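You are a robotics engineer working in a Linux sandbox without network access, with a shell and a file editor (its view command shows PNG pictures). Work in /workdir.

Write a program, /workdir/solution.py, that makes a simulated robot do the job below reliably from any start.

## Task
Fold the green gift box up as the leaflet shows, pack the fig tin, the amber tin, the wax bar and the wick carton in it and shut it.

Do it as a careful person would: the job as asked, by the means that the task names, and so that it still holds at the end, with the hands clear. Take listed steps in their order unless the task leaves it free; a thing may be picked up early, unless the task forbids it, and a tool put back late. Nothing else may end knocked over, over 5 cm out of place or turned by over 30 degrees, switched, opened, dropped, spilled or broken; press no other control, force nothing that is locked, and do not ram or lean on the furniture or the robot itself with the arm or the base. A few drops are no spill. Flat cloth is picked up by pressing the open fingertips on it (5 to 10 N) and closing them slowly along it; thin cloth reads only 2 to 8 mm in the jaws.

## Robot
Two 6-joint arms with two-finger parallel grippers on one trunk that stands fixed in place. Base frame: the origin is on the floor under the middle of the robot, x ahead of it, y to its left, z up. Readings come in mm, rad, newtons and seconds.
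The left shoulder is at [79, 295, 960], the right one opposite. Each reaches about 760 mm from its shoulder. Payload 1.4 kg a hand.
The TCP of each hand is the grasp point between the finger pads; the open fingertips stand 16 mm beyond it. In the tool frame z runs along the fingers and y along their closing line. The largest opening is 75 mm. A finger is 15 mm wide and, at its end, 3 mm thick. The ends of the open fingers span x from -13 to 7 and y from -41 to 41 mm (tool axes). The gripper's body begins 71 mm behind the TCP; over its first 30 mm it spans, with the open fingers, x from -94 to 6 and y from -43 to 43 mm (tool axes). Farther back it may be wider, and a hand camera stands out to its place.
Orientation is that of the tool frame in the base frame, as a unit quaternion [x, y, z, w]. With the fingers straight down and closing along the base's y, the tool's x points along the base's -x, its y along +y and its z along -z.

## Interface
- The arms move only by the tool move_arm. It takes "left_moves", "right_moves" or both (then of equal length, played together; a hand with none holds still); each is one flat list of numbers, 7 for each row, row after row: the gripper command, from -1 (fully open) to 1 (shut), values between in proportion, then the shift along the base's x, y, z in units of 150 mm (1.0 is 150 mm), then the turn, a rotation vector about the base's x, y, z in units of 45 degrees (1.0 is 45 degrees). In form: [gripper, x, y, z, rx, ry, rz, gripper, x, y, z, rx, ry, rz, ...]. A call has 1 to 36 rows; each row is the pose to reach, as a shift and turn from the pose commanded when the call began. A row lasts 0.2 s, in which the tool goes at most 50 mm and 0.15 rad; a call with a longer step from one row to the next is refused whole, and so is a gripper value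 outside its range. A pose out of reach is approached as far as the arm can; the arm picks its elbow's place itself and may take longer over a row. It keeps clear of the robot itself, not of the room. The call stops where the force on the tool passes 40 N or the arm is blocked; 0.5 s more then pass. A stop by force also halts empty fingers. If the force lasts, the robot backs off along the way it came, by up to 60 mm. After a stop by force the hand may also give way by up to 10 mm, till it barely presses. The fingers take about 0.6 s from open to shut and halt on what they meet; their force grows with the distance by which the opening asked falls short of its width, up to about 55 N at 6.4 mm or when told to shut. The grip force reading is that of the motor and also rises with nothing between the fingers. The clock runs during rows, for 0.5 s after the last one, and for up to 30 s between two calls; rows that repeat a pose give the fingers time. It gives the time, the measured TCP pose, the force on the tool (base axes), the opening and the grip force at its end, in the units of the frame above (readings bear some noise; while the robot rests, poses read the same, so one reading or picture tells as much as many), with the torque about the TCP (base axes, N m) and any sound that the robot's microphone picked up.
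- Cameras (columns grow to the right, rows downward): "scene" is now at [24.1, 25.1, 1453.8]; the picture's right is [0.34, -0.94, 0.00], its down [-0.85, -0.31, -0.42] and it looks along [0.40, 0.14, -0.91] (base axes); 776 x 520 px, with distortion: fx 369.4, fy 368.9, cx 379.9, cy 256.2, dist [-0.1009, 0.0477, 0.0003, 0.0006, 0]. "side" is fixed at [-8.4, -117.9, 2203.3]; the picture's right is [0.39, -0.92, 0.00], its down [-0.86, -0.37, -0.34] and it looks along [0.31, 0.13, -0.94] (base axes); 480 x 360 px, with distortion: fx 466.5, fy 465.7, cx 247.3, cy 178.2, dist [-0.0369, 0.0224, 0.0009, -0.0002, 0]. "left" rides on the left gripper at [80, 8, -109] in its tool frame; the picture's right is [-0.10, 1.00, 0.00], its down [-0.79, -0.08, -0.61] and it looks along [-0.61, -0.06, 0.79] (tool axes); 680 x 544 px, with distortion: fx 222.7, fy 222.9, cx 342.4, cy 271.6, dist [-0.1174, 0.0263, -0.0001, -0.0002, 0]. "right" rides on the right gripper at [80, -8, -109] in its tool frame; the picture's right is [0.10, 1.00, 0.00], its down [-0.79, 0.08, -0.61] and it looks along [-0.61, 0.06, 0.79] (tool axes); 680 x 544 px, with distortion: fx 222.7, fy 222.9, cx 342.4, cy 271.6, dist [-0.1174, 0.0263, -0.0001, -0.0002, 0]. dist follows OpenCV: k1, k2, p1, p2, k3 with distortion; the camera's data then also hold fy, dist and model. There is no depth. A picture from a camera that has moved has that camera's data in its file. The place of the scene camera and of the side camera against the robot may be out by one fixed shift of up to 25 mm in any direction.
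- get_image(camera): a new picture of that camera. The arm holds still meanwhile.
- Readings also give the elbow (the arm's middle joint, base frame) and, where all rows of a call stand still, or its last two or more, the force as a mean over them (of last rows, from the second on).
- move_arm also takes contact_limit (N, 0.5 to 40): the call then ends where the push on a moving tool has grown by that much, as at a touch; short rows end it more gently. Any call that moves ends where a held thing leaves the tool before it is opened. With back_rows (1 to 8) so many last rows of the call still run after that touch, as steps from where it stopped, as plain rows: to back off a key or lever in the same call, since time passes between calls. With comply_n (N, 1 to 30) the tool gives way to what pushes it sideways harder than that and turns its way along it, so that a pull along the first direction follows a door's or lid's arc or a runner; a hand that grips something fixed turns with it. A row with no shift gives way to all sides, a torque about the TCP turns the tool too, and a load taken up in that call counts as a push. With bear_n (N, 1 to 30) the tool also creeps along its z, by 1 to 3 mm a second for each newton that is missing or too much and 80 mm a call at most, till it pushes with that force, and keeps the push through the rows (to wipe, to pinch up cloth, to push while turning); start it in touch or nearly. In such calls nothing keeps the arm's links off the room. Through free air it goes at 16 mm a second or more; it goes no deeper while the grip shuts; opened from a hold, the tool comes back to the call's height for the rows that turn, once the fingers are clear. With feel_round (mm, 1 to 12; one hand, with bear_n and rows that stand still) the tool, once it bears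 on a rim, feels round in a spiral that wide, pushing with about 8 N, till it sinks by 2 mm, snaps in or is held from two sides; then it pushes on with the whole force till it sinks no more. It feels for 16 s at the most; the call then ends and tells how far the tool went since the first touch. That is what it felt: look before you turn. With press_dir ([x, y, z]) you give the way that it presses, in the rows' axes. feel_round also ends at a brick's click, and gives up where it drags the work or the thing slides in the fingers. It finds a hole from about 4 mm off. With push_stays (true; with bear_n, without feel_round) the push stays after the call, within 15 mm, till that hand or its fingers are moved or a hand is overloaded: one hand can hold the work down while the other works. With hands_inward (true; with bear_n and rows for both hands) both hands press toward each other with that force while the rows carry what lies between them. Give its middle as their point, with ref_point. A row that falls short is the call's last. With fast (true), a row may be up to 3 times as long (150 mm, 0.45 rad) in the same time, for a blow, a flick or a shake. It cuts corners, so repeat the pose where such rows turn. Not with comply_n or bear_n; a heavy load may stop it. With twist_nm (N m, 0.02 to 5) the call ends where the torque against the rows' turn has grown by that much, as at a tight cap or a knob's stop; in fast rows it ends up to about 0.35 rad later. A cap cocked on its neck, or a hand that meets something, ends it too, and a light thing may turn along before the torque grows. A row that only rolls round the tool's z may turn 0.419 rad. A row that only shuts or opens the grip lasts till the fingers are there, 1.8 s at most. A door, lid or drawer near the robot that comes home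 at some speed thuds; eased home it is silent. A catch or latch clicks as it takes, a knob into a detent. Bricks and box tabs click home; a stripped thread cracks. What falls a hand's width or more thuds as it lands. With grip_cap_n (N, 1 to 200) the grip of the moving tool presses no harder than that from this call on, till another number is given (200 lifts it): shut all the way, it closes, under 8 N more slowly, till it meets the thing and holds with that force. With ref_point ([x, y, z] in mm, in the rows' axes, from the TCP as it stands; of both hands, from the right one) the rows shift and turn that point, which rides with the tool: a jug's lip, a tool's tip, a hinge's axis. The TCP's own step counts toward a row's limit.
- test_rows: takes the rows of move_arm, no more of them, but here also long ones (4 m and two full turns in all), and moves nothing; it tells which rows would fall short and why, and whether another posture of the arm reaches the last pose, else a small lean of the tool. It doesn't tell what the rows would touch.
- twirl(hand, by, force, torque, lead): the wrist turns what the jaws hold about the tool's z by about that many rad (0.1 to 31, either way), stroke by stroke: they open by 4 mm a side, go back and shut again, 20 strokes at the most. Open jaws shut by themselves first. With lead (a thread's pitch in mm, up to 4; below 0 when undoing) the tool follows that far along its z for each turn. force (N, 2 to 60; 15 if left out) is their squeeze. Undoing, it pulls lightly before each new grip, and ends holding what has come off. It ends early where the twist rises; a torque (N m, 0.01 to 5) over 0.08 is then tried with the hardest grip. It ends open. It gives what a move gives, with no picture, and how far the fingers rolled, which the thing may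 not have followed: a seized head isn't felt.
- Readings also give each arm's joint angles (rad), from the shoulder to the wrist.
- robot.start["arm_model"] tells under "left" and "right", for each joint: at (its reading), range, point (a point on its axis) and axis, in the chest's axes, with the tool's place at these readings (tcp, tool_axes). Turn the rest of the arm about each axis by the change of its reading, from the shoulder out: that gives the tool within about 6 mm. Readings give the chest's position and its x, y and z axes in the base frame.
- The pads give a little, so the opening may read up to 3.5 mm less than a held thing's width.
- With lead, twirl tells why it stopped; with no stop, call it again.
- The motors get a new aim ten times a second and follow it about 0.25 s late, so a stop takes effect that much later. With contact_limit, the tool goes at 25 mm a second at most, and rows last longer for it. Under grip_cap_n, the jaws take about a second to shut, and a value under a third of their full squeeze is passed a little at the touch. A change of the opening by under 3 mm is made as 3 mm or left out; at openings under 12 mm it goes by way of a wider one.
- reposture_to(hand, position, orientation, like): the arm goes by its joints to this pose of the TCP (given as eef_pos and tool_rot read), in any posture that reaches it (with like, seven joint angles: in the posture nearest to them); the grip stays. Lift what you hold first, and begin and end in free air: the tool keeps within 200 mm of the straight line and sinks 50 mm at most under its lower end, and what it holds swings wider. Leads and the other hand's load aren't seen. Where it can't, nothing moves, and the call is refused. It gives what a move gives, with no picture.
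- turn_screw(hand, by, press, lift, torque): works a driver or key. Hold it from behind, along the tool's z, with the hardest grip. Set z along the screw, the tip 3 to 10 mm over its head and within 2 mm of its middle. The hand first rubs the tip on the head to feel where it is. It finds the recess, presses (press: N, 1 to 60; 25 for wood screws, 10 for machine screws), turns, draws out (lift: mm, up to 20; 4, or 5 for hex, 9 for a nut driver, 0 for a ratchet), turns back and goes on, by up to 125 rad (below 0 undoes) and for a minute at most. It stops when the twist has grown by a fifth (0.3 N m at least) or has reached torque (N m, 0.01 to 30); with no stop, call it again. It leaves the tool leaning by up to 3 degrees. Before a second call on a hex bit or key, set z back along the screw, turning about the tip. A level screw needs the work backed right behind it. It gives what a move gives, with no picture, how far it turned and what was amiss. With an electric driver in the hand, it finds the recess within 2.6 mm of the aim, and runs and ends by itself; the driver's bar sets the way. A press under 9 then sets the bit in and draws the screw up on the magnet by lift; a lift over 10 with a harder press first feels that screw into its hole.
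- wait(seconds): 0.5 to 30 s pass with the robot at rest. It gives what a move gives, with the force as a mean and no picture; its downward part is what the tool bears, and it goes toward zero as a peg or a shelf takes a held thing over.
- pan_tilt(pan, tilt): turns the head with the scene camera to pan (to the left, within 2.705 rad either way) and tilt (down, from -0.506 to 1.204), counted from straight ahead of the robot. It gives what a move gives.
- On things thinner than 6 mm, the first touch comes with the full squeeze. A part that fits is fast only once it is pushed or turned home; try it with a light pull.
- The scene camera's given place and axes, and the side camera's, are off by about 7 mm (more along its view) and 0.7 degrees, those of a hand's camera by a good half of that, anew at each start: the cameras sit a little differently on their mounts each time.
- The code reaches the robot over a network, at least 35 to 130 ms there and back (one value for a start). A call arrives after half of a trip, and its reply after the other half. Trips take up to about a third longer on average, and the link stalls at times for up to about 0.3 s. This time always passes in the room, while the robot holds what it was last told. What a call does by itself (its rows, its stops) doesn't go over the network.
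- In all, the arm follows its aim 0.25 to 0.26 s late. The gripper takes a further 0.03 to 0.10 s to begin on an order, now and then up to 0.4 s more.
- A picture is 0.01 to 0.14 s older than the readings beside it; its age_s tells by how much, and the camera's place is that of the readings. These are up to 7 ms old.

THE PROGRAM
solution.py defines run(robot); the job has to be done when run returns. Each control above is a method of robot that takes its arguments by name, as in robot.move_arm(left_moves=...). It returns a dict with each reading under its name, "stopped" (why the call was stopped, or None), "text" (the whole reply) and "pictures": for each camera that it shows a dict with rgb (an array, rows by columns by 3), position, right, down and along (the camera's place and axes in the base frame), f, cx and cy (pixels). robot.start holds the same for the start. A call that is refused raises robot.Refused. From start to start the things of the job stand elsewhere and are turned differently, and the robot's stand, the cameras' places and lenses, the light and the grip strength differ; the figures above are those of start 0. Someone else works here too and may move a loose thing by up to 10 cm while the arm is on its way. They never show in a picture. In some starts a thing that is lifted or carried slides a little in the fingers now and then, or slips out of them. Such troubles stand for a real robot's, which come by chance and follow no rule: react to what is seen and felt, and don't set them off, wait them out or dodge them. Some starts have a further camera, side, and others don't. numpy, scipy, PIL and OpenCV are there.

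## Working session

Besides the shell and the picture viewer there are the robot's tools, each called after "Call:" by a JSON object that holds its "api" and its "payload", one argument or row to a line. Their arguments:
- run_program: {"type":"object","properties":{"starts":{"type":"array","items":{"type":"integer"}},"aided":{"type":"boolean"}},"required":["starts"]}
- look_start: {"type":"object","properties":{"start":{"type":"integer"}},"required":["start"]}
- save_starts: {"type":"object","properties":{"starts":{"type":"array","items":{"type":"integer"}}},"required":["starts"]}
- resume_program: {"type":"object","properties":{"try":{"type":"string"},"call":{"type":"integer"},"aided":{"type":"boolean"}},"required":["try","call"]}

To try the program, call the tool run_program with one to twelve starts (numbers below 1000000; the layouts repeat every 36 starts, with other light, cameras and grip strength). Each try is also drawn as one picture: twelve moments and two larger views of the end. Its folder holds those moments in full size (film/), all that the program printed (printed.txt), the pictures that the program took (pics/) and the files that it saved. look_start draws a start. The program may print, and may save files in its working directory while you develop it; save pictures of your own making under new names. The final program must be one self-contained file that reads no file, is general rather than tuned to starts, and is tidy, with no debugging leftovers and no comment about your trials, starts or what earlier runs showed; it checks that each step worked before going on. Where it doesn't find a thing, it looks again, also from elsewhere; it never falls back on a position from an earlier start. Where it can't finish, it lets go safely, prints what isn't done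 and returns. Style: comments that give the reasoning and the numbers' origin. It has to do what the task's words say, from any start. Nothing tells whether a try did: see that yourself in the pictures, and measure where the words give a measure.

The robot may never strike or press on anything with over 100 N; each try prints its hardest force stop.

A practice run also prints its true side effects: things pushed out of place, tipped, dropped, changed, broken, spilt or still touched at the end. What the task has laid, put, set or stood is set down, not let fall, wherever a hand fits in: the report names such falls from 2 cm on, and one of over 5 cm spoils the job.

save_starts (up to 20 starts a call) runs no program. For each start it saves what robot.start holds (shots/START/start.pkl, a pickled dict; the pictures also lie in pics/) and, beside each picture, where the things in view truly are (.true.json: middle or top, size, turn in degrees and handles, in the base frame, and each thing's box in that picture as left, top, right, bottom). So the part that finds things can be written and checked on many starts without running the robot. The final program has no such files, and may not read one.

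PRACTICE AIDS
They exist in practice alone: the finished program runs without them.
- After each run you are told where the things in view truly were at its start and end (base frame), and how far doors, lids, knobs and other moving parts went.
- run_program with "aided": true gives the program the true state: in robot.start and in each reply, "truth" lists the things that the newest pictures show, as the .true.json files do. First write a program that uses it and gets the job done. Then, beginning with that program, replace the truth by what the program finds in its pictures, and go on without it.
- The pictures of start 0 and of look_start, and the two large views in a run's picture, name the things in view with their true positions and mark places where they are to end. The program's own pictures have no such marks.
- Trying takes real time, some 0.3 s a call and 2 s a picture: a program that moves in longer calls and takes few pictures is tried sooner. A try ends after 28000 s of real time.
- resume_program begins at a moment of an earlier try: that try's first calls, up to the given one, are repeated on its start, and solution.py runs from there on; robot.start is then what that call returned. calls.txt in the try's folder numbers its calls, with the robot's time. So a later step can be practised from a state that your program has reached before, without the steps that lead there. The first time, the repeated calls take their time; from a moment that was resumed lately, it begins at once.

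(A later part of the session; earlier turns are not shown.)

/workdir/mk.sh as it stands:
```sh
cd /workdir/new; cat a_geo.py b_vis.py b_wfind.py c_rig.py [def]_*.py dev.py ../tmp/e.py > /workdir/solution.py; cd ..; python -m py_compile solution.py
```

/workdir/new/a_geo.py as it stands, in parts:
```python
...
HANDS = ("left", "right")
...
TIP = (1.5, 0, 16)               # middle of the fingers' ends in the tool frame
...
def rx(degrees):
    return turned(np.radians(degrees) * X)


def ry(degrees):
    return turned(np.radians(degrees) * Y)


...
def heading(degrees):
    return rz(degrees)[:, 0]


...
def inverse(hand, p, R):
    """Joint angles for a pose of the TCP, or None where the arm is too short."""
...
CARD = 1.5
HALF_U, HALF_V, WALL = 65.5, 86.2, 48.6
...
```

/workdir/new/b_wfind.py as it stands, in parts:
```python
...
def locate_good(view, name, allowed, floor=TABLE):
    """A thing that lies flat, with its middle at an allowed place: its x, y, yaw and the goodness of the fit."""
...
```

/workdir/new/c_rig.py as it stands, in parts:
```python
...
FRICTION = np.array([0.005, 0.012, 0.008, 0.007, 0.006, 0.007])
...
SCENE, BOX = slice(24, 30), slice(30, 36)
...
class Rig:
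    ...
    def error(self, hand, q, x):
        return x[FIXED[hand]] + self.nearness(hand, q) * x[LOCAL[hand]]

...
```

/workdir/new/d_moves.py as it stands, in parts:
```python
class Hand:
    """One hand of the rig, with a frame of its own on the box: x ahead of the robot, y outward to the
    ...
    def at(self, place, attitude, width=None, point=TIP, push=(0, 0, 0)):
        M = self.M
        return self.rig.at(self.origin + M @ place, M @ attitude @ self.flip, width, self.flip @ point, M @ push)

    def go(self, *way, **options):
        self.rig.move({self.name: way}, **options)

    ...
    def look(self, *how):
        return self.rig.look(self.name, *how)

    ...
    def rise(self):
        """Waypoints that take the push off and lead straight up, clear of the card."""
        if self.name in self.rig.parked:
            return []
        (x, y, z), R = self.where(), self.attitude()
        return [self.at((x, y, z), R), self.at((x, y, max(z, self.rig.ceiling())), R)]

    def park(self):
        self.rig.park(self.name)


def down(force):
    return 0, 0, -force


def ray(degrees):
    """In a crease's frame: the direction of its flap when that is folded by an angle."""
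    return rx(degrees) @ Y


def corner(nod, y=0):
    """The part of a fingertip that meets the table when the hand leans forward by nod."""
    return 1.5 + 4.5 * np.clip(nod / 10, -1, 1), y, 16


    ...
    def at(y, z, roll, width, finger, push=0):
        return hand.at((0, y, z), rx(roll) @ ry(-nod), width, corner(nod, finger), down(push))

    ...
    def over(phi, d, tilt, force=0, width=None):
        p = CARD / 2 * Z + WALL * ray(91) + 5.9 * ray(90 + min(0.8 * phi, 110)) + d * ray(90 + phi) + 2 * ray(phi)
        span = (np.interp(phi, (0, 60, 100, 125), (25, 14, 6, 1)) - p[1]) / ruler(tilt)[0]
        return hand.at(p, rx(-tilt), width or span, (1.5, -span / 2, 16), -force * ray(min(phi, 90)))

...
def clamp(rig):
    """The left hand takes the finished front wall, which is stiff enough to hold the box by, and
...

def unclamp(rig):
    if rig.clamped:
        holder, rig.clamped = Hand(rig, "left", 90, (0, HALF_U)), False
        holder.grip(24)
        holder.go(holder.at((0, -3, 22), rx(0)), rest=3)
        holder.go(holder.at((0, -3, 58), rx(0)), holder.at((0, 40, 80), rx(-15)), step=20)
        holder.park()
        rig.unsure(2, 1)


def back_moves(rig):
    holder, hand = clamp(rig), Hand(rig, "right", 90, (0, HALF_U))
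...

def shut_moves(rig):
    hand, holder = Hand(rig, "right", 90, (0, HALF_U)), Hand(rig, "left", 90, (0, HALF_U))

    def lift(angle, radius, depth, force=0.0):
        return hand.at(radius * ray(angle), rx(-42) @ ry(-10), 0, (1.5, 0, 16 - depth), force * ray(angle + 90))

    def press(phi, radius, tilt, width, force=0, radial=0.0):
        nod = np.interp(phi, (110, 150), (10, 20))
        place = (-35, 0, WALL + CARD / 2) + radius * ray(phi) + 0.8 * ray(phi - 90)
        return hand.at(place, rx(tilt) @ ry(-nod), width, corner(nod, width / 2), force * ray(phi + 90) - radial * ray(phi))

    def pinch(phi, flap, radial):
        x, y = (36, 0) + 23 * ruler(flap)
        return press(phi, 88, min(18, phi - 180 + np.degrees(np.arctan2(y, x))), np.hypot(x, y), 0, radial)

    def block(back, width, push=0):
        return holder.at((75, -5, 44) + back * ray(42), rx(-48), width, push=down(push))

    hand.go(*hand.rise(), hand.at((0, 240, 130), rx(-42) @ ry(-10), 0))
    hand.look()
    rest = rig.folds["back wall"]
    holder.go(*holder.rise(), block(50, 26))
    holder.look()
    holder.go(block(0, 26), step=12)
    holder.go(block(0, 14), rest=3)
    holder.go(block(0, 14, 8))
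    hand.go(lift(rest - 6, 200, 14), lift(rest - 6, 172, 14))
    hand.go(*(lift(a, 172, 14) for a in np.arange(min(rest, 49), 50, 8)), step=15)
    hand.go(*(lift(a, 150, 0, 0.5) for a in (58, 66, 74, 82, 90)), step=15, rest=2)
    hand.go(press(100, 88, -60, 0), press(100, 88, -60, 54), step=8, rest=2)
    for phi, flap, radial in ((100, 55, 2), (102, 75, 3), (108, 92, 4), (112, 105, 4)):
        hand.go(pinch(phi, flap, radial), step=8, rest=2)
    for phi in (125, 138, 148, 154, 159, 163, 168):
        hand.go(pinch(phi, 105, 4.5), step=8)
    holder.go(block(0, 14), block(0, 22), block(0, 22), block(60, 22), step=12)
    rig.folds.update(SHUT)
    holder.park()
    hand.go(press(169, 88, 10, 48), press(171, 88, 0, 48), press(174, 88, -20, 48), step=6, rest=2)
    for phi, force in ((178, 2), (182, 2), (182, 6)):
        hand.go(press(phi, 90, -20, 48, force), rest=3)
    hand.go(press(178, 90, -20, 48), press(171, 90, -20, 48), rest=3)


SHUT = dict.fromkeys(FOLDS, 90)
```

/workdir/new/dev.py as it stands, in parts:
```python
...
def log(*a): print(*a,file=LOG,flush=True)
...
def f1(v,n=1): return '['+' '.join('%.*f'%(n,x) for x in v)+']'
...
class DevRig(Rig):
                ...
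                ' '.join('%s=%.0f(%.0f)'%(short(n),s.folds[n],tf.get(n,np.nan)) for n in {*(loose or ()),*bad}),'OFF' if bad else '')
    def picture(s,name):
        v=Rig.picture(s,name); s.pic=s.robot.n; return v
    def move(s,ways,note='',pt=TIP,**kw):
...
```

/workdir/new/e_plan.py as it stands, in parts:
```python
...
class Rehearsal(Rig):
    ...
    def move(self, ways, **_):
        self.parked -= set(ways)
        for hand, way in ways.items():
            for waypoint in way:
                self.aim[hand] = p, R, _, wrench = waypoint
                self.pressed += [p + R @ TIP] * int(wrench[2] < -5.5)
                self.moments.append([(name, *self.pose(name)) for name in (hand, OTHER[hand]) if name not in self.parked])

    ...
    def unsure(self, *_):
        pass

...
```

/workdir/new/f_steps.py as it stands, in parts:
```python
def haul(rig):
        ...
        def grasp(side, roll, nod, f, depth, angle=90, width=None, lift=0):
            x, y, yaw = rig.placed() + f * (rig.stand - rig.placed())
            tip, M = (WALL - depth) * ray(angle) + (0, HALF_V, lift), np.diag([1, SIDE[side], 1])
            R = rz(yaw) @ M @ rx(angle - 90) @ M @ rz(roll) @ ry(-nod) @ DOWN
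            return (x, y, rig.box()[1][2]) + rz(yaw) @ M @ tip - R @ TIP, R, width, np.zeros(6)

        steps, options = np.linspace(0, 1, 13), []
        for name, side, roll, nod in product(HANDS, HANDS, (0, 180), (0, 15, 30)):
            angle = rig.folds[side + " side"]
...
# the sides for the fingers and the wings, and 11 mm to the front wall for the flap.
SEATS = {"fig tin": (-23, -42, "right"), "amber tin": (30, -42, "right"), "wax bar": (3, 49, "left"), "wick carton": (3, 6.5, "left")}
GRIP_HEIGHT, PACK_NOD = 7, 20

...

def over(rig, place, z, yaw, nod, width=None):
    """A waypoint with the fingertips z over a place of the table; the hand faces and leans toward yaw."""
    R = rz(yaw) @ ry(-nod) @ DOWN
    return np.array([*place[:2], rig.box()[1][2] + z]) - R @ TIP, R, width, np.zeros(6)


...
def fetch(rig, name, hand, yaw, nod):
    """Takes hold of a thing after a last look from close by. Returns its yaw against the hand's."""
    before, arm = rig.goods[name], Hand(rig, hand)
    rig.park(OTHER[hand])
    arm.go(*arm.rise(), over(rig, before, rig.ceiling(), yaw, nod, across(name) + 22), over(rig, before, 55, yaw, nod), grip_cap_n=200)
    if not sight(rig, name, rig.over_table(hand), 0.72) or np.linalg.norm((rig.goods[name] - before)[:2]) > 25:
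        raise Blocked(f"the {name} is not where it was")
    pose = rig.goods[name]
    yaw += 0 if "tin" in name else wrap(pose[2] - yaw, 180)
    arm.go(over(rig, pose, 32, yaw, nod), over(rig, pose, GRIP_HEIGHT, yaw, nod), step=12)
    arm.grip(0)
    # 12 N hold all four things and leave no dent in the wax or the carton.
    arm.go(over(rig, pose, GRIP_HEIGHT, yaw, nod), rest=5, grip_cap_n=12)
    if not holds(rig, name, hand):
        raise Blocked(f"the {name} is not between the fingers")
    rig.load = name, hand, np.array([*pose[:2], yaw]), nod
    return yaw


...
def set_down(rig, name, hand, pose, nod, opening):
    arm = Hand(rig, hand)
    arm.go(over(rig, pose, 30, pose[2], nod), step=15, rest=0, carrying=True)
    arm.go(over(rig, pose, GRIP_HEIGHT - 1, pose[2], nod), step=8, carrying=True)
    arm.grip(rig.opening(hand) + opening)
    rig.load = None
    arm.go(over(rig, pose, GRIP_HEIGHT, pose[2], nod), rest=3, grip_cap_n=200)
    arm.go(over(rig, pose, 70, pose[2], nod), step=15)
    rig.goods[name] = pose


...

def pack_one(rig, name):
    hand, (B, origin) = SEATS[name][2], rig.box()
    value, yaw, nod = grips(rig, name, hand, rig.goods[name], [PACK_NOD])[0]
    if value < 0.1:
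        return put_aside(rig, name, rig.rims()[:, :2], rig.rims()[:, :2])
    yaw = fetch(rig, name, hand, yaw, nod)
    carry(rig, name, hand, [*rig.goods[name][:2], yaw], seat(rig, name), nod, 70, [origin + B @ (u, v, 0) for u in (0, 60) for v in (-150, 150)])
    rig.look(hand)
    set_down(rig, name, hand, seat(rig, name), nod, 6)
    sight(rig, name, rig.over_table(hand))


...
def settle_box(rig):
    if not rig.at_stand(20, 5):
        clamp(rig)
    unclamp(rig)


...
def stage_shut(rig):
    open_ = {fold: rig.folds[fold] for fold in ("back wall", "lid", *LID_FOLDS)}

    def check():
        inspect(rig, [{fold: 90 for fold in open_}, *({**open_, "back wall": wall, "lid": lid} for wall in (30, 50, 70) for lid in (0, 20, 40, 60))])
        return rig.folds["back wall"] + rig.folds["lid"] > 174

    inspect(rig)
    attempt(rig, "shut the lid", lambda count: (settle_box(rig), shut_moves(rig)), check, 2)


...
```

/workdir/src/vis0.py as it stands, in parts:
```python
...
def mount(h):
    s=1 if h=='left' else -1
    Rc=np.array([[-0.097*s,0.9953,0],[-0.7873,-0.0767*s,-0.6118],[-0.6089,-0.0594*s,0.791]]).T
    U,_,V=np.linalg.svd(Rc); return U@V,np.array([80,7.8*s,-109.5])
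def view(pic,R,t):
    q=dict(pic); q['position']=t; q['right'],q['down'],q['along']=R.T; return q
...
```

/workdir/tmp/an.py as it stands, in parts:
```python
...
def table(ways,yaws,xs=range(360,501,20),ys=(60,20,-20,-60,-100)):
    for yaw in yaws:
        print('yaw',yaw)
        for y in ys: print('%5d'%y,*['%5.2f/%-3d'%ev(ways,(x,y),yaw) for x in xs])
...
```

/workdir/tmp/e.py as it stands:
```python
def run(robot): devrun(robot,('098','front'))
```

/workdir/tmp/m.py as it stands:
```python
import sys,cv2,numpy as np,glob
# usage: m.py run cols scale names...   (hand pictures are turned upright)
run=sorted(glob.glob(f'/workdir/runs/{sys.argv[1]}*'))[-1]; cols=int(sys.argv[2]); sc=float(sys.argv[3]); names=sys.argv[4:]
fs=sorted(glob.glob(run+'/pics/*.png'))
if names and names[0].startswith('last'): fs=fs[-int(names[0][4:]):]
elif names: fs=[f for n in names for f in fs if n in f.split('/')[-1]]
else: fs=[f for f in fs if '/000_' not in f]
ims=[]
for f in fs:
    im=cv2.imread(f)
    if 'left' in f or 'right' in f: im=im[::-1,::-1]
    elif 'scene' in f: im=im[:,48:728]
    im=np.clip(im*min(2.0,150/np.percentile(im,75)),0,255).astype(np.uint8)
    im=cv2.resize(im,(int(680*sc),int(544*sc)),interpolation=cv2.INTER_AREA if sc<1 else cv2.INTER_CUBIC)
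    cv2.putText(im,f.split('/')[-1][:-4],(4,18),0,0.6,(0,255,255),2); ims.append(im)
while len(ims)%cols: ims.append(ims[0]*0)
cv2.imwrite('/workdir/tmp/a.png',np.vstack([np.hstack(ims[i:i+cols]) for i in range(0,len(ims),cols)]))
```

View /workdir/tmp/a.png

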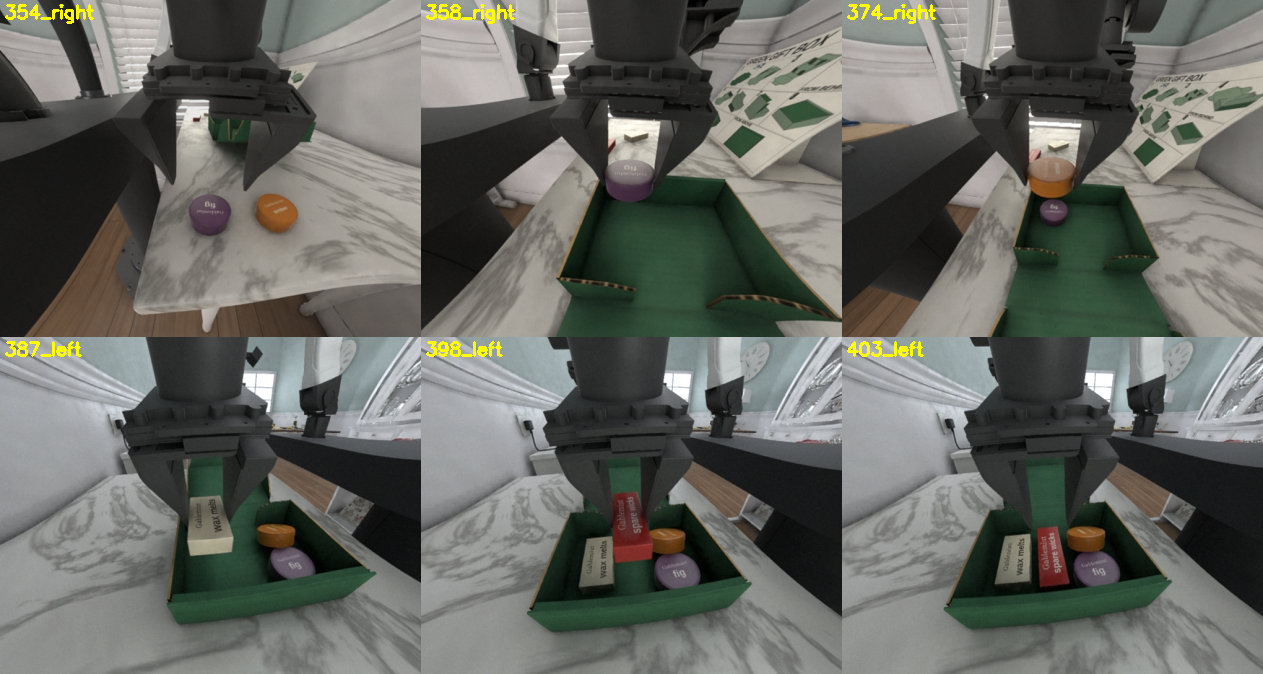

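```bash
cd /workdir; cat > tmp/p1.py <<'E'
import sys; sys.path.insert(0,'tmp'); from ed import *
block('d_moves','def shut_moves(rig):','SHUT = dict','''def shut_moves(rig):
    hand, other = (Hand(rig, name, 90, (0, HALF_U), -1) for name in ("right", "left"))
    hinge, heel, span = (-10, 0, WALL + CARD / 2), (-10, 0.8, 38), 66

    def lift(angle, radius, depth, force=0.0):
        return hand.at((-10, 0, 0) + radius * ray(angle), rx(-42) @ ry(-10), 0, (1.5, 0, 16 - depth), force * ray(angle + 90))

    def push(angle, radius=59, width=span, force=1.0):
        return hand.at(hinge + radius * ray(angle) + 0.8 * ray(angle - 90), rx(-37) @ ry(-10), width, corner(10, -width / 2), force * ray(angle + 90))

    def rock(tilt, forward, force):
        return hand.at(heel + span * ray(180 - tilt), rx(-tilt) @ ry(-10), span, corner(10, -span / 2), (0, -forward, -force))

    def finger(y, z, force=0):
        return other.at((0, y, z), rx(55), 0, push=(0, force, 0))

    def tuck(lid, flap, depth, force=0):
        return finger(*(hinge + 123.2 * ray(lid) + depth * ray(lid + flap) + 0.8 * ray(lid + flap - 90))[1:], force)

    rest = rig.folds["back wall"]
    clamp(rig)
    hand.go(*hand.rise(), hand.at((0, 240, 130), rx(-42) @ ry(-10), 0))
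    hand.look()
    hand.go(lift(rest - 6, 200, 14), lift(rest - 6, 172, 14))
    hand.go(*(lift(a, 172, 14) for a in np.arange(min(rest, 49), 50, 8)), step=15)
    hand.go(*(lift(a, 150, 0, 0.5) for a in (58, 66, 74, 82, 88)), step=15, rest=2)
    rig.folds["back wall"] = 80
    unclamp(rig, False)
    other.go(finger(-165, 62))
    other.look({"back wall": 8, "lid": 6})
    other.go(finger(-150, 46), finger(-133, 36), step=10)
    hand.go(push(92, 95, 0), push(96, 80, 33), push(100), step=8, rest=2)
    for angles in ((110, 120), (130, 140), (146, 152)):
        hand.go(*map(push, angles), step=6, rest=2)
    rig.folds.update({"back wall": 88, "lid": 64})
    other.go(finger(-170, 62), finger(-172, 115), tuck(152, 20, 40))
    other.look({"back wall": 4, "lid": 6, "flap": 6})
    for flap, force in ((50, 0), (70, 1), (90, 2), (110, 3)):
        rig.move({"left": [tuck(152, flap, 24, force)], "right": [rock(37, force, 1)]}, step=6, rest=2)
    for tilt, lid, depth in ((32, 157, 24), (27, 162, 22), (22, 168, 16)):
        rig.move({"left": [tuck(lid, 110, depth, 3)], "right": [rock(tilt, 3, 2)]}, step=4, rest=2)
    rig.move({"left": [finger(-128, 66), finger(-165, 90)], "right": [rock(22, 0, 2)]}, step=8)
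    for tilt, force in ((16, 3), (10, 4), (9, 8)):
        hand.go(rock(tilt, 1, force), step=4, rest=3)
    hand.go(rock(10, 0, 0), hand.at((-10, 10, 60), rx(-15) @ ry(-10), span, corner(10, span / 2)), step=8)
    rig.folds.update(SHUT)


''')
sub('d_moves','def unclamp(rig):','def unclamp(rig, park=True):')
sub('d_moves','''        holder.park()
        rig.unsure(2, 1)


def back_moves''','''        if park:
            holder.park()
        rig.unsure(2, 1)


def back_moves''')
sub('f_steps','(settle_box(rig), shut_moves(rig)), check, 2)','shut_moves(rig), check, 1)')
sub('f_steps','"fig tin": (-23, -42, "right"), "amber tin": (30, -42, "right")','"fig tin": (-26, -42, "right"), "amber tin": (31, -42, "right")')
sub('dev','''    def picture(s,name):
''','''    def resid(s,h):
        q=inverse(h,*s.aim[h][:2]); e=q-s.error(h,q,s.x)-s.q[h]
        log('   resid',h[0],1000*e,'slack',f1(s.slack[h]/FRICTION),'q',f1(q))
    def picture(s,name):
        if name in HANDS: s.resid(name)
''')
E
python tmp/p1.py; echo "def run(robot): devrun(robot,('099','wings'))" > tmp/e.py; sh mk.sh
```

```text
(no output)
```

Call:
{"api": "resume_program", "payload": {
  "try": "099_start13",
  "call": 297,
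  "aided": true
}}

```text
start 13: the program ran to its end; ended at 718 s after 100 calls; force stops 0; side effects: none; picture: runs/100_start13/film.png
truly, at the start (base frame, mm): green gift box middle [398.0, -27.0, 741.0], turned -88.0 degrees; fig tin middle [269.0, -210.0, 749.0], turned -6.0 degrees; green gift box inside top [400.0, -27.0, 742.0], turned -88.0 degrees; amber tin middle [400.0, -235.0, 749.0], turned 120.0 degrees; wax bar middle [327.0, 194.0, 749.0], turned -88.0 degrees; wick carton middle [246.0, 240.0, 749.0], turned -96.0 degrees; green gift box right side middle [403.0, -138.0, 741.0], turned to -0.0 degrees (shut 90.0, open 0.0); green gift box right front ear middle [311.0, -141.0, 741.0], turned to -0.0 degrees (shut 90.0, open 0.0); green gift box left side middle [394.0, 83.0, 741.0], turned to -0.0 degrees (shut 90.0, open 0.0); green gift box left front ear middle [302.0, 80.0, 741.0], turned to -0.0 degrees (shut 90.0, open 0.0); green gift box right back ear middle [492.0, -134.0, 741.0], turned to 0.0 degrees (shut 90.0, open 0.0); green gift box front wall middle [308.0, -31.0, 741.0], turned to -0.0 degrees (shut 90.0, open 0.0); green gift box left back ear middle [483.0, 87.0, 741.0], turned to 0.0 degrees (shut 90.0, open 0.0); green gift box wall top middle [281.0, -32.0, 741.0], turned to -0.0 degrees (shut 90.0, open 0.0); green gift box inner wall middle [254.0, -33.0, 741.0], turned to -0.0 degrees (shut 90.0, open 0.0); green gift box back wall middle [488.0, -24.0, 741.0], turned to -0.0 degrees (shut 90.0, open 0.0)
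truly, at the end (base frame, mm): green gift box middle [372.0, 21.0, 741.0], turned -179.0 degrees; fig tin middle [329.0, 47.0, 752.0], turned -170.0 degrees; green gift box inside top [372.0, 20.0, 742.0], turned -179.0 degrees; amber tin middle [329.0, -6.0, 752.0], turned 97.0 degrees; wax bar middle [420.0, 21.0, 751.0], turned -89.0 degrees; wick carton middle [379.0, 17.0, 751.0], turned -89.0 degrees; green gift box wall top middle [371.0, 84.0, 790.0], turned to 89.0 degrees (shut 90.0, open 0.0); green gift box lid middle [374.0, -64.0, 839.0], turned to 49.5 degrees (shut 90.0, open 0.0); green gift box front wall middle [371.0, 87.0, 766.0], turned to 89.4 degrees (shut 90.0, open 0.0); green gift box inner wall middle [371.0, 81.0, 766.0], turned to 90.2 degrees (shut 90.0, open 0.0); green gift box right front ear middle [314.0, 83.0, 765.0], turned to 89.6 degrees (shut 90.0, open 0.0); green gift box lid flap middle [373.0, -38.0, 912.0], turned to 41.9 degrees (shut 90.0, open 0.0); green gift box right lid wing middle [293.0, -47.0, 839.0], turned to 94.9 degrees (shut 90.0, open 0.0); green gift box back wall middle [374.0, -60.0, 760.0], turned to 50.6 degrees (shut 90.0, open 0.0); green gift box left lid wing middle [454.0, -45.0, 839.0], turned to 95.3 degrees (shut 90.0, open 0.0); green gift box right back ear middle [314.0, -42.0, 765.0], turned to 89.7 degrees (shut 90.0, open 0.0)
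truly, parts that move: green gift box right side turns from 90 (shut) to 0 (open) degrees: -0 at the start, -0 to 91.6 on the way, 90.1 at the end; green gift box right front ear turns from 90 (shut) to 0 (open) degrees: -0 at the start, -0 to 89.6 on the way, 89.6 at the end; green gift box left side turns from 90 (shut) to 0 (open) degrees: -0 at the start, -0 to 89.3 on the way, 89.2 at the end; green gift box left front ear turns from 90 (shut) to 0 (open) degrees: -0 at the start, -0 to 89.6 on the way, 89.6 at the end; green gift box right back ear turns from 90 (shut) to 0 (open) degrees: 0 at the start, 0 to 92.7 on the way, 89.7 at the end; green gift box front wall turns from 90 (shut) to 0 (open) degrees: -0 at the start, -0 to 90.5 on the way, 89.4 at the end; green gift box left back ear turns from 90 (shut) to 0 (open) degrees: 0 at the start, 0 to 91.6 on the way, 88.4 at the end; green gift box wall top turns from 90 (shut) to 0 (open) degrees: -0 at the start, -0 to 90.4 on the way, 89 at the end
pack the amber tin: the amber tin is not where it was
```

```bash
cd /workdir; grep -E "resid|sight|TRY pack" runs/100_start13/log.txt | cut -c1-130; ./T 100 "TRY shut" "FINAL" 70 150 | grep -v resid
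```

```text
TRY pack the fig tin 0 call 297
   resid r [-4 5 -13 3 -12 -3] slack [-1.0 1.0 1.0 -1.0 -1.0 -1.0] q [-0.1 0.0 2.6 0.7 1.1 -1.8]
   sight 299 fig tin 0.91 [237 -265 110] off [-6 -7] z 749.0 tilt 0
   sight 307 fig tin 0.84 [235 -317 180] off [-4 -3] z 749.0 tilt 0
TRY pack the fig tin 1 call 307
   resid r [-5 -20 -5 13 -6 -7] slack [1.0 1.0 1.0 -1.0 1.0 1.0] q [-0.2 -0.1 2.7 0.6 1.2 -1.6]
   sight 309 fig tin 0.93 [234 -319 82] off [-5 -5] z 749.0 tilt 0
   resid r [1 1 -9 -4 1 -4] slack [-1.0 1.0 -1.0 1.0 -1.0 -1.0] q [0.9 0.6 1.7 0.6 1.4 -0.7]
   resid r [-1 -13 0 -2 1 -7] slack [-0.3 -1.0 -1.0 1.0 0.3 1.0] q [0.9 0.6 1.7 0.6 1.4 -0.6]
   sight 318 fig tin 0.94 [315 53 80] off [-5 6] z 752.0 tilt 0
TRY pack the amber tin 0 call 318
   resid r [9 -3 -11 7 6 5] slack [-1.0 1.0 1.0 -1.0 1.0 1.0] q [-0.1 0.0 2.5 0.2 1.5 -0.1]
   sight 320 amber tin 0.96 [378 -335 6] off [-11 -4] z 750.0 tilt 0
   sight 323 amber tin 0.95 [390 -337 168] off [-6 -5] z 749.0 tilt 0
TRY pack the amber tin 1 call 323
   resid r [7 -4 -6 4 6 3] slack [-1.0 1.0 1.0 -1.0 1.0 -1.0] q [-0.1 0.3 2.2 0.3 1.5 -0.1]
   sight 325 amber tin 0.97 [392 -337 167] off [-5 -5] z 749.0 tilt 0
   resid r [-7 -4 0 -11 4 -8] slack [1.0 1.0 -1.0 1.0 -1.0 -1.0] q [0.8 0.4 1.8 0.7 1.3 -0.7]
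   resid r [-9 -3 -12 3 1 -5] slack [1.0 -1.0 -1.0 1.0 -1.0 -1.0] q [0.8 0.5 1.9 0.5 1.3 -0.7]
   sight 334 amber tin 0.77 [312 1 183] off [-5 8] z 752.0 tilt 0
TRY pack the wax bar 0 call 334
   resid l [-2 -1 -3 6 -3 -3] slack [-1.0 1.0 1.0 -1.0 1.0 1.0] q [-0.1 0.0 2.5 0.3 1.8 0.6]
   sight 337 wax bar 0.96 [302 344 46] off [-9 1] z 749.0 tilt 0
   resid l [1 -10 -0 10 0 0] slack [1.0 1.0 -1.0 1.0 -1.0 -1.0] q [0.6 0.7 1.5 0.7 1.3 -0.9]
   resid l [-0 -6 -10 9 4 7] slack [1.0 -1.0 -1.0 1.0 -1.0 -1.0] q [0.6 0.7 1.5 0.7 1.3 -0.9]
   sight 346 wax bar 0.92 [408 6 90] off [2 -12] z 751.0 tilt 0
TRY pack the wick carton 0 call 346
   resid l [-4 -5 -4 9 5 -0] slack [-1.0 1.0 1.0 -1.0 -1.0 -1.0] q [0.2 -0.1 2.7 0.6 1.2 -1.4]
   sight 348 wick carton 0.97 [230 242 85] off [-5 1] z 749.0 tilt 0
   resid l [2 -4 -0 1 6 6] slack [1.0 1.0 -1.0 1.0 1.0 1.0] q [0.7 0.6 1.7 0.6 1.3 -0.8]
   resid l [-3 -5 -9 13 1 4] slack [1.0 -1.0 -1.0 1.0 1.0 0.5] q [0.7 0.6 1.7 0.6 1.3 -0.8]
   sight 357 wick carton 0.94 [367 7 89] off [1 -8] z 751.0 tilt 0
   resid l [-2 -5 1 6 -1 4] slack [1.0 1.0 -1.0 1.0 1.0 1.0] q [0.6 0.6 1.6 0.9 1.6 0.6]
   resid r [12 -8 -12 2 -2 11] slack [-1.0 1.0 1.0 -1.0 -1.0 -1.0] q [-0.3 0.4 1.9 0.9 0.8 -0.3]
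   resid l [1 4 -5 12 -11 -7] slack [-1.0 1.0 1.0 -1.0 -1.0 -1.0] q [0.1 0.6 2.1 0.3 0.6 0.2]
   resid l [2 -3 -2 10 -2 -2] slack [1.0 -1.0 1.0 -1.0 1.0 1.0] q [0.1 0.5 2.1 0.4 0.6 0.3]
TRY shut the lid 0 call 359
360  l [-62 0 80] is [-62 1 78] F [-2 -3 -1] w35.1 g0  
   look 361 l  218/254 [2 1 1] box [359 21] -91 off [-12 3 -1] 0.3  
362  l [-62 0 22] is [-63 -1 23] F [0 -1 2] w35.1 g0  
363  l [-62 0 22] is [-63 -1 23] F [-0 -1 2] w7.2 g58  
364  l [-63 0 22] is [-63 1 23] F [2 3 0] w7.2 g58  
   look 365 s  370/388  box [359 20] -89 off [-12 1 -1] -0.2  
366  r [306 -0 130] is [308 -4 126] F [-1 1 2]  
   look 367 r  363/417 [-3 2 2] box [359 19] -89 off [-12 -0 -2] -0.2  
368  r [225 -8 21] is [223 -12 19] F [0 3 -1]  
369  r [170 -8 119] is [171 -11 116] F [0 -0 -3]  l=12
370  r [71 -10 150] is [71 -14 146] F [2 -3 -0]  bw=76 l=19
371  l [-62 0 22] is [-62 -2 23] F [-2 -2 0] w24.1 g0  
372  l [-105 0 80] is [-105 4 79] F [1 4 -0] w24.1 g0  
373  l [-100 0 62] is [-100 1 61] F [0 0 2]  
   look 374 l  260/283 [1 2 1] box [358 20] -89 off [-13 1 -2] 0.3 bw=79(76) l=14(18) 
375  l [-68 0 36] is [-66 0 37] F [-0 1 1]  
376  r [83 -6 88] is [83 -9 87] F [-0 1 2] w65.5 g0  bw=88 l=16
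377  r [64 -6 82] is [65 -11 78] F [4 -4 2] w65.5 g0  bw=91 l=30
378  r [48 -6 69] is [49 -11 65] F [4 -3 2] w65.5 g0  l=51
379  r [41 -6 59] is [42 -11 56] F [3 -2 3] w65.5 g0  l=64
380  l [-83 -0 114] is [-83 1 112] F [-1 3 0]  
   look 381 l  211/242 [-0 0 -1] box [357 20] -89 off [-14 1 -2] 0.3 bw=87(91) l=68(64) f=62(54) OFF
382  l [-66 0 99] is [-65 1 98] F [-1 0 2]  BOX[371 20 741 -89 0]
382  r [40 -6 58] is [42 -10 55] F [2 -1 3] w65.5 g0  
383  l [-62 0 92] is [-60 -0 92] F [-1 0 2]  l=66
383  r [40 -6 58] is [41 -10 55] F [2 -2 1] w65.5 g0  
384  l [-55 0 86] is [-55 0 87] F [-3 1 3]  f=76
384  r [40 -6 58] is [39 -11 56] F [4 -3 1] w65.7 g1  
385  l [-47 -0 84] is [-50 1 85] F [-5 -1 3]  bw=87 f=91 l=70
385  r [40 -6 58] is [40 -11 55] F [5 -2 2] w65.7 g1  
386  l [-50 0 74] is [-52 2 75] F [-3 -1 4]  bw=86 f=88 l=75 lbe=89 rbe=89
386  r [39 -6 56] is [40 -11 54] F [6 -3 4] w65.5 g0  
387  l [-52 0 65] is [-56 1 64] F [-4 -2 3]  bw=90 f=96 l=70
387  r [37 -6 54] is [36 -10 57] F [8 -4 6] w65.4 g0  
388  l [-54 -0 59] is [-57 -1 58] F [-5 -2 3]  f=97
388  r [36 -6 51] is [37 -10 59] F [9 -4 8] w65.4 g0  
389  l [-100 0 90] is [-98 1 89] F [2 -2 -2]  f=96
389  r [36 -6 51] is [39 -10 58] F [4 -3 9] w65.5 g0  
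390  r [35 -6 48] is [33 -9 47] F [4 -2 5] w65.5 g0  f=38 l=86
391  r [34 -6 44] is [34 -9 49] F [4 -1 8] w65.5 g0  f=31
392  r [34 -6 44] is [35 -9 47] F [5 -3 11] w65.5 g0  f=23
393  r [44 -6 69] is [44 -7 67] F [-2 4 -1] w65.5 g0  bw=86 f=42 l=73
394  r [244 -4 116] is [249 -7 114] F [-1 -3 -1] w65.5 g0  l=50
395  l [-205 6 116] is [-203 7 117] F [1 -1 -1]  bw=51
   look 396 s  329/374  box [360 22] -89 off [-12 1 -2] 0.2 lw=95(95) f=44(42) bw=47(51) l=53(50) rw=99(95) 
  => shut the lid False | rs=90 rfe=90 ls=89 lfe=90 rbe=90 fw=89 lbe=88 wt=89 iw=90 bw=51 rw=95 lw=95 l=50 f=42
END Unfinished could not shut the lid

FINAL rs=90 rfe=90 ls=89 lfe=90 rbe=90 fw=89 lbe=88 wt=89 iw=90 bw=51 rw=95 lw=95 l=50 f=42 [-27 -43 11] [26 -43 11] [1 48 10] [4 7 10] calls 397 245s
```

```bash
cd /workdir; cat > tmp/p1.py <<'E'
import sys; sys.path.insert(0,'tmp'); from ed import *
sub('d_moves',"rx(-37) @ ry(-10), width, corner(10, -width / 2), force","rx(-40) @ ry(-10), width, corner(10, -width / 2), force")
block('d_moves','    def tuck(lid, flap, depth','    rest = rig.folds["back wall"]','''    def tuck(lid, flap, depth, force=0):
        _, y, z = hinge + 123.2 * ray(lid) + depth * ray(lid + flap) + 0.8 * ray(lid + flap - 90)
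        return finger(y, max(z, 59), force)

''')
block('d_moves','    for angles in ((110, 120)','    for tilt, force in ((16, 3)','''    for angles in ((110, 120), (130, 138), (144, 149)):
        hand.go(*map(push, angles), step=6, rest=2)
    rig.folds.update({"back wall": 89, "lid": 61})
    other.go(finger(-170, 62), finger(-172, 115), tuck(150, 20, 40))
    other.look({"back wall": 2, "lid": 6, "flap": 6})
    lid = np.clip(rig.folds["back wall"] + rig.folds["lid"], 144, 157) + 2
    for flap, force in ((50, 0), (70, 1), (90, 3), (112, 4)):
        rig.move({"left": [tuck(lid, flap, 29, force)], "right": [rock(40, 0.7 * force, 1)]}, step=6, rest=2)
    for share in (0.25, 0.5, 0.75, 1):
        rig.move({"left": [tuck(lid + share * (167 - lid), 112 - 4 * share, 29, 4)], "right": [rock(40 - 18 * share, 2, 2)]}, step=4, rest=2)
    rig.move({"left": [finger(-128, 66), finger(-165, 90)], "right": [rock(22, 0, 2)]}, step=8)
''')
sub('f_steps','GRIP_HEIGHT, PACK_NOD = 7, 20','GRIP_HEIGHT, PACK_NOD = 3, 20')
sub('f_steps','''def over(rig, place, z, yaw, nod, width=None):''','''def over(rig, place, z, yaw, nod, width=None, force=0):''')
sub('f_steps','''- R @ TIP, R, width, np.zeros(6)


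def seat(''','''- R @ TIP, R, width, np.r_[down(force), 0, 0, 0]


def seat(''')
sub('f_steps','''over(rig, pose, GRIP_HEIGHT, yaw, nod), step=12)''','''over(rig, pose, GRIP_HEIGHT, yaw, nod, force=2), step=12)''')
sub('f_steps','''arm.go(over(rig, pose, GRIP_HEIGHT, yaw, nod), rest=5''','''arm.go(over(rig, pose, GRIP_HEIGHT, yaw, nod, force=2), rest=5''')
sub('f_steps','''over(rig, pose, GRIP_HEIGHT - 1, pose[2], nod), step=8''','''over(rig, pose, GRIP_HEIGHT, pose[2], nod, force=2), step=8''')
sub('f_steps','''    arm.go(over(rig, pose, GRIP_HEIGHT, pose[2], nod), rest=3, grip''','''    arm.go(over(rig, pose, GRIP_HEIGHT + 1, pose[2], nod), rest=3, grip''')
sub('f_steps','''def pack_one(rig, name):''','''def overhang(rig, name, hand, view):
    """How far the middle of a held thing lies ahead of the fingertips: it is looked for as if it still lay on the table."""
    (p, R, *_), (Rm, tm) = over(rig, (0, 0), GRIP_HEIGHT, 0, PACK_NOD), rig.mount[hand]
    view.R, view.t = R @ Rm, p + R @ tm - rig.x[BOX][2] * Z
    pose, goodness = locate_good(view, name, lambda place: np.hypot(*place) < 20)
    log("   overhang", pose, "%.2f" % goodness)
    return np.clip(pose[0], -7, 7) if goodness > 0.7 else 0


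def pack_one(rig, name):''')
sub('f_steps','''    rig.look(hand)
    set_down(rig, name, hand, seat(rig, name), nod, 6)
''','''    view = rig.picture(hand)
    rig.look(hand, view=view)
    pose = seat(rig, name)
    set_down(rig, name, hand, pose - overhang(rig, name, hand, view) * heading(pose[2]), nod, 6)
''')
sub('f_steps','(-26, -42, "right"), "amber tin": (31, -42, "right"), "wax bar": (3, 49, "left"), "wick carton": (3, 6.5,','(-26, -40, "right"), "amber tin": (31, -40, "right"), "wax bar": (3, 48.5, "left"), "wick carton": (3, 6.5,')
sub('dev',"        if name in HANDS: s.resid(name)\n","")
E
python tmp/p1.py; sh mk.sh
```

```text
(no output)
```

Call:
{"api": "resume_program", "payload": {
  "try": "099_start13",
  "call": 297,
  "aided": true
}}

```text
start 13: the program ran to its end; ended at 605 s after 27 calls; force stops 1, the hardest at 40 N; side effects: none; picture: runs/101_start13/film.png
truly, at the start (base frame, mm): green gift box middle [398.0, -27.0, 741.0], turned -88.0 degrees; fig tin middle [269.0, -210.0, 749.0], turned -6.0 degrees; green gift box inside top [400.0, -27.0, 742.0], turned -88.0 degrees; amber tin middle [400.0, -235.0, 749.0], turned 120.0 degrees; wax bar middle [327.0, 194.0, 749.0], turned -88.0 degrees; wick carton middle [246.0, 240.0, 749.0], turned -96.0 degrees; green gift box right side middle [403.0, -138.0, 741.0], turned to -0.0 degrees (shut 90.0, open 0.0); green gift box right front ear middle [311.0, -141.0, 741.0], turned to -0.0 degrees (shut 90.0, open 0.0); green gift box left side middle [394.0, 83.0, 741.0], turned to -0.0 degrees (shut 90.0, open 0.0); green gift box left front ear middle [302.0, 80.0, 741.0], turned to -0.0 degrees (shut 90.0, open 0.0); green gift box right back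 ear middle [492.0, -134.0, 741.0], turned to 0.0 degrees (shut 90.0, open 0.0); green gift box front wall middle [308.0, -31.0, 741.0], turned to -0.0 degrees (shut 90.0, open 0.0); green gift box left back ear middle [483.0, 87.0, 741.0], turned to 0.0 degrees (shut 90.0, open 0.0); green gift box wall top middle [281.0, -32.0, 741.0], turned to -0.0 degrees (shut 90.0, open 0.0); green gift box inner wall middle [254.0, -33.0, 741.0], turned to -0.0 degrees (shut 90.0, open 0.0); green gift box back wall middle [488.0, -24.0, 741.0], turned to -0.0 degrees (shut 90.0, open 0.0)
truly, at the end (base frame, mm): green gift box middle [372.0, 17.0, 741.0], turned 180.0 degrees; fig tin middle [308.0, -254.0, 749.0], turned -155.0 degrees; green gift box inside top [372.0, 16.0, 742.0], turned 180.0 degrees; amber tin middle [332.0, -322.0, 749.0], turned 15.0 degrees; wax bar middle [319.0, 341.0, 749.0], turned 45.0 degrees; wick carton middle [246.0, 240.0, 749.0], turned -96.0 degrees; green gift box lid flap middle [371.0, -213.0, 821.0], turned to 54.5 degrees (shut 90.0, open 0.0); green gift box lid middle [372.0, -152.0, 778.0], turned to 5.5 degrees (shut 90.0, open 0.0); green gift box right lid wing middle [291.0, -147.0, 796.0], turned to 95.1 degrees (shut 90.0, open 0.0); green gift box left lid wing middle [452.0, -148.0, 796.0], turned to 95.6 degrees (shut 90.0, open 0.0); green gift box wall top middle [373.0, 80.0, 790.0], turned to 89.4 degrees (shut 90.0, open 0.0); green gift box front wall middle [373.0, 83.0, 766.0], turned to 89.4 degrees (shut 90.0, open 0.0); green gift box inner wall middle [373.0, 77.0, 766.0], turned to 89.7 degrees (shut 90.0, open 0.0); green gift box right front ear middle [316.0, 80.0, 765.0], turned to 89.6 degrees (shut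 90.0, open 0.0); green gift box back wall middle [372.0, -72.0, 748.0], turned to 16.5 degrees (shut 90.0, open 0.0); green gift box left back ear middle [432.0, -45.0, 766.0], turned to 91.2 degrees (shut 90.0, open 0.0)
truly, parts that move: green gift box right side turns from 90 (shut) to 0 (open) degrees: -0 at the start, -0 to 91.5 on the way, 91.5 at the end; green gift box right front ear turns from 90 (shut) to 0 (open) degrees: -0 at the start, -0 to 89.6 on the way, 89.6 at the end; green gift box left side turns from 90 (shut) to 0 (open) degrees: -0 at the start, -0 to 89.2 on the way, 89.2 at the end; green gift box left front ear turns from 90 (shut) to 0 (open) degrees: -0 at the start, -0 to -0 on the way, -0 at the end; green gift box right back ear turns from 90 (shut) to 0 (open) degrees: 0 at the start, 0 to 92.3 on the way, 92.3 at the end; green gift box front wall turns from 90 (shut) to 0 (open) degrees: -0 at the start, -0 to 89.4 on the way, 89.4 at the end; green gift box left back ear turns from 90 (shut) to 0 (open) degrees: 0 at the start, 0 to 91.2 on the way, 91.2 at the end; green gift box wall top turns from 90 (shut) to 0 (open) degrees: -0 at the start, -0 to 89.4 on the way, 89.4 at the end
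pack the fig tin: stopped in row 6 (right hand): the force on the tool passed its limit at 40 N (the readings are from after the stop); the commanded pose is now the measured one
pack the fig tin: the fig tin is not where it was
pack the fig tin: the fig tin is not where it was
```

```bash
cd /workdir; grep -A2 -B3 -E "overhang" runs/101_start13/log.txt | grep -v look | cut -c1-100; grep SAVED runs/101_start13/log.txt; ./T 101 "TRY shut" "FINAL" 32 150
```

```text
(no output)
```

```bash
cd /workdir; cut -c1-190 runs/101_start13/log.txt | head -40; python tmp/m.py 101 3 0.62 last6
```

```text
TRY pack the fig tin 0 call 297
 . 298  r [280 -124 55] is [281 -128 55] F [0 -0 2] w71.4 g0  
   sight 299 fig tin 0.96 [240 -262 70] off [-3 -5] z 749.0 tilt 0
 . 300  r [280 -125 3] is [281 -132 -1] F [2 0 4] w71.4 g0  
 . 301  r [280 -125 3] is [282 -133 -1] F [-0 -1 3] w48.1 g16  
 . 302  r [318 -126 25] is [317 -128 23] F [-2 -3 1] w48.1 g15  
 . 303  r [318 -126 30] is [317 -128 27] F [-0 0 -2] w48.1 g16  
 . 304  r [318 -126 3] is [318 -132 -1] F [-0 1 3] w48.1 g15  
 . 305  r [318 -126 4] is [317 -131 3] F [-0 0 -3] w64.0 g0  
 . 306  r [318 -126 70] is [318 -127 69] F [-1 -1 -2] w64.0 g0  
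   sight 307 fig tin 0.94 [233 -300 101] off [-5 -5] z 749.0 tilt 0
  => pack the fig tin False | rs=92 rfe=90 ls=89 lfe=90 rbe=92 fw=89 lbe=91 wt=89 iw=90 bw=16 rw=95 lw=96 l=6 f=54
TRY pack the fig tin 1 call 307
 . 308  r [318 -132 55] is [318 -136 52] F [0 -0 2] w69.9 g0  
   sight 309 fig tin 0.94 [233 -300 102] off [-5 -5] z 749.0 tilt 0
    STOP 310 row 6 (right hand): the force on the tool passed its limit 
 . 310  r [318 -132 3] is [318 -138 1] F [-0 -0 2] w69.9 g0 ['stops so far: 1, the hardest at 40 N', 'stopped in row 6 (right hand): the force on the tool passed its limit at 40 N (the readi
BLOCKED stopped in row 6 (right hand): the force on the tool passed its limit at 40 N (the readings are from after the stop); the commanded pose is now the measured one
 . 311  r [318 -138 1] is [319 -140 2] F [0 -1 4] w74.9 g0 ['stops so far: 1, the hardest at 40 N'] 
 . 312  r [244 -6 166] is [244 -6 166] F [-1 -3 -1] w74.9 g0 ['stops so far: 1, the hardest at 40 N'] 
   sight 313 fig tin 0.96 [234 -300 112] off [-4 -5] z 749.0 tilt 0
  => pack the fig tin False | rs=92 rfe=90 ls=89 lfe=90 rbe=92 fw=89 lbe=91 wt=89 iw=90 bw=16 rw=95 lw=96 l=6 f=54
TRY pack the fig tin 2 call 313
 . 314  r [317 -132 55] is [318 -131 54] F [0 -0 2] w71.8 g0 ['stops so far: 1, the hardest at 40 N'] 
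   sight 315 fig tin 0.90 [292 -258 74] off [-6 -6] z 749.0 tilt 0
BLOCKED the fig tin is not where it was
 . 316  r [318 -131 54] is [318 -134 51] F [-1 -1 2] w74.9 g0 ['stops so far: 1, the hardest at 40 N'] 
 . 317  r [244 -6 166] is [244 -7 164] F [-1 -4 -1] w74.9 g0 ['stops so far: 1, the hardest at 40 N'] 
   sight 318 fig tin 0.96 [294 -257 134] off [-4 -5] z 749.0 tilt 0
  => pack the fig tin False | rs=92 rfe=90 ls=89 lfe=90 rbe=92 fw=89 lbe=91 wt=89 iw=90 bw=16 rw=95 lw=96 l=6 f=54
TRY pack the fig tin 3 call 318
 . 319  r [275 -71 55] is [274 -74 55] F [0 0 2] w71.8 g0 ['stops so far: 1, the hardest at 40 N'] 
   sight 320 fig tin 0.00 
BLOCKED the fig tin is not where it was
 . 321  r [274 -74 55] is [274 -76 55] F [0 3 -1] w74.9 g0 ['stops so far: 1, the hardest at 40 N'] 
 . 322  r [244 -6 166] is [243 -6 165] F [1 -1 0] w74.9 g0 ['stops so far: 1, the hardest at 40 N'] 
   sight 323 fig tin 0.95 [294 -257 135] off [-4 -5] z 749.0 tilt 0
  => pack the fig tin False | rs=92 rfe=90 ls=89 lfe=90 rbe=92 fw=89 lbe=91 wt=89 iw=90 bw=16 rw=95 lw=96 l=6 f=54
END Unfinished could not pack the fig tin
```

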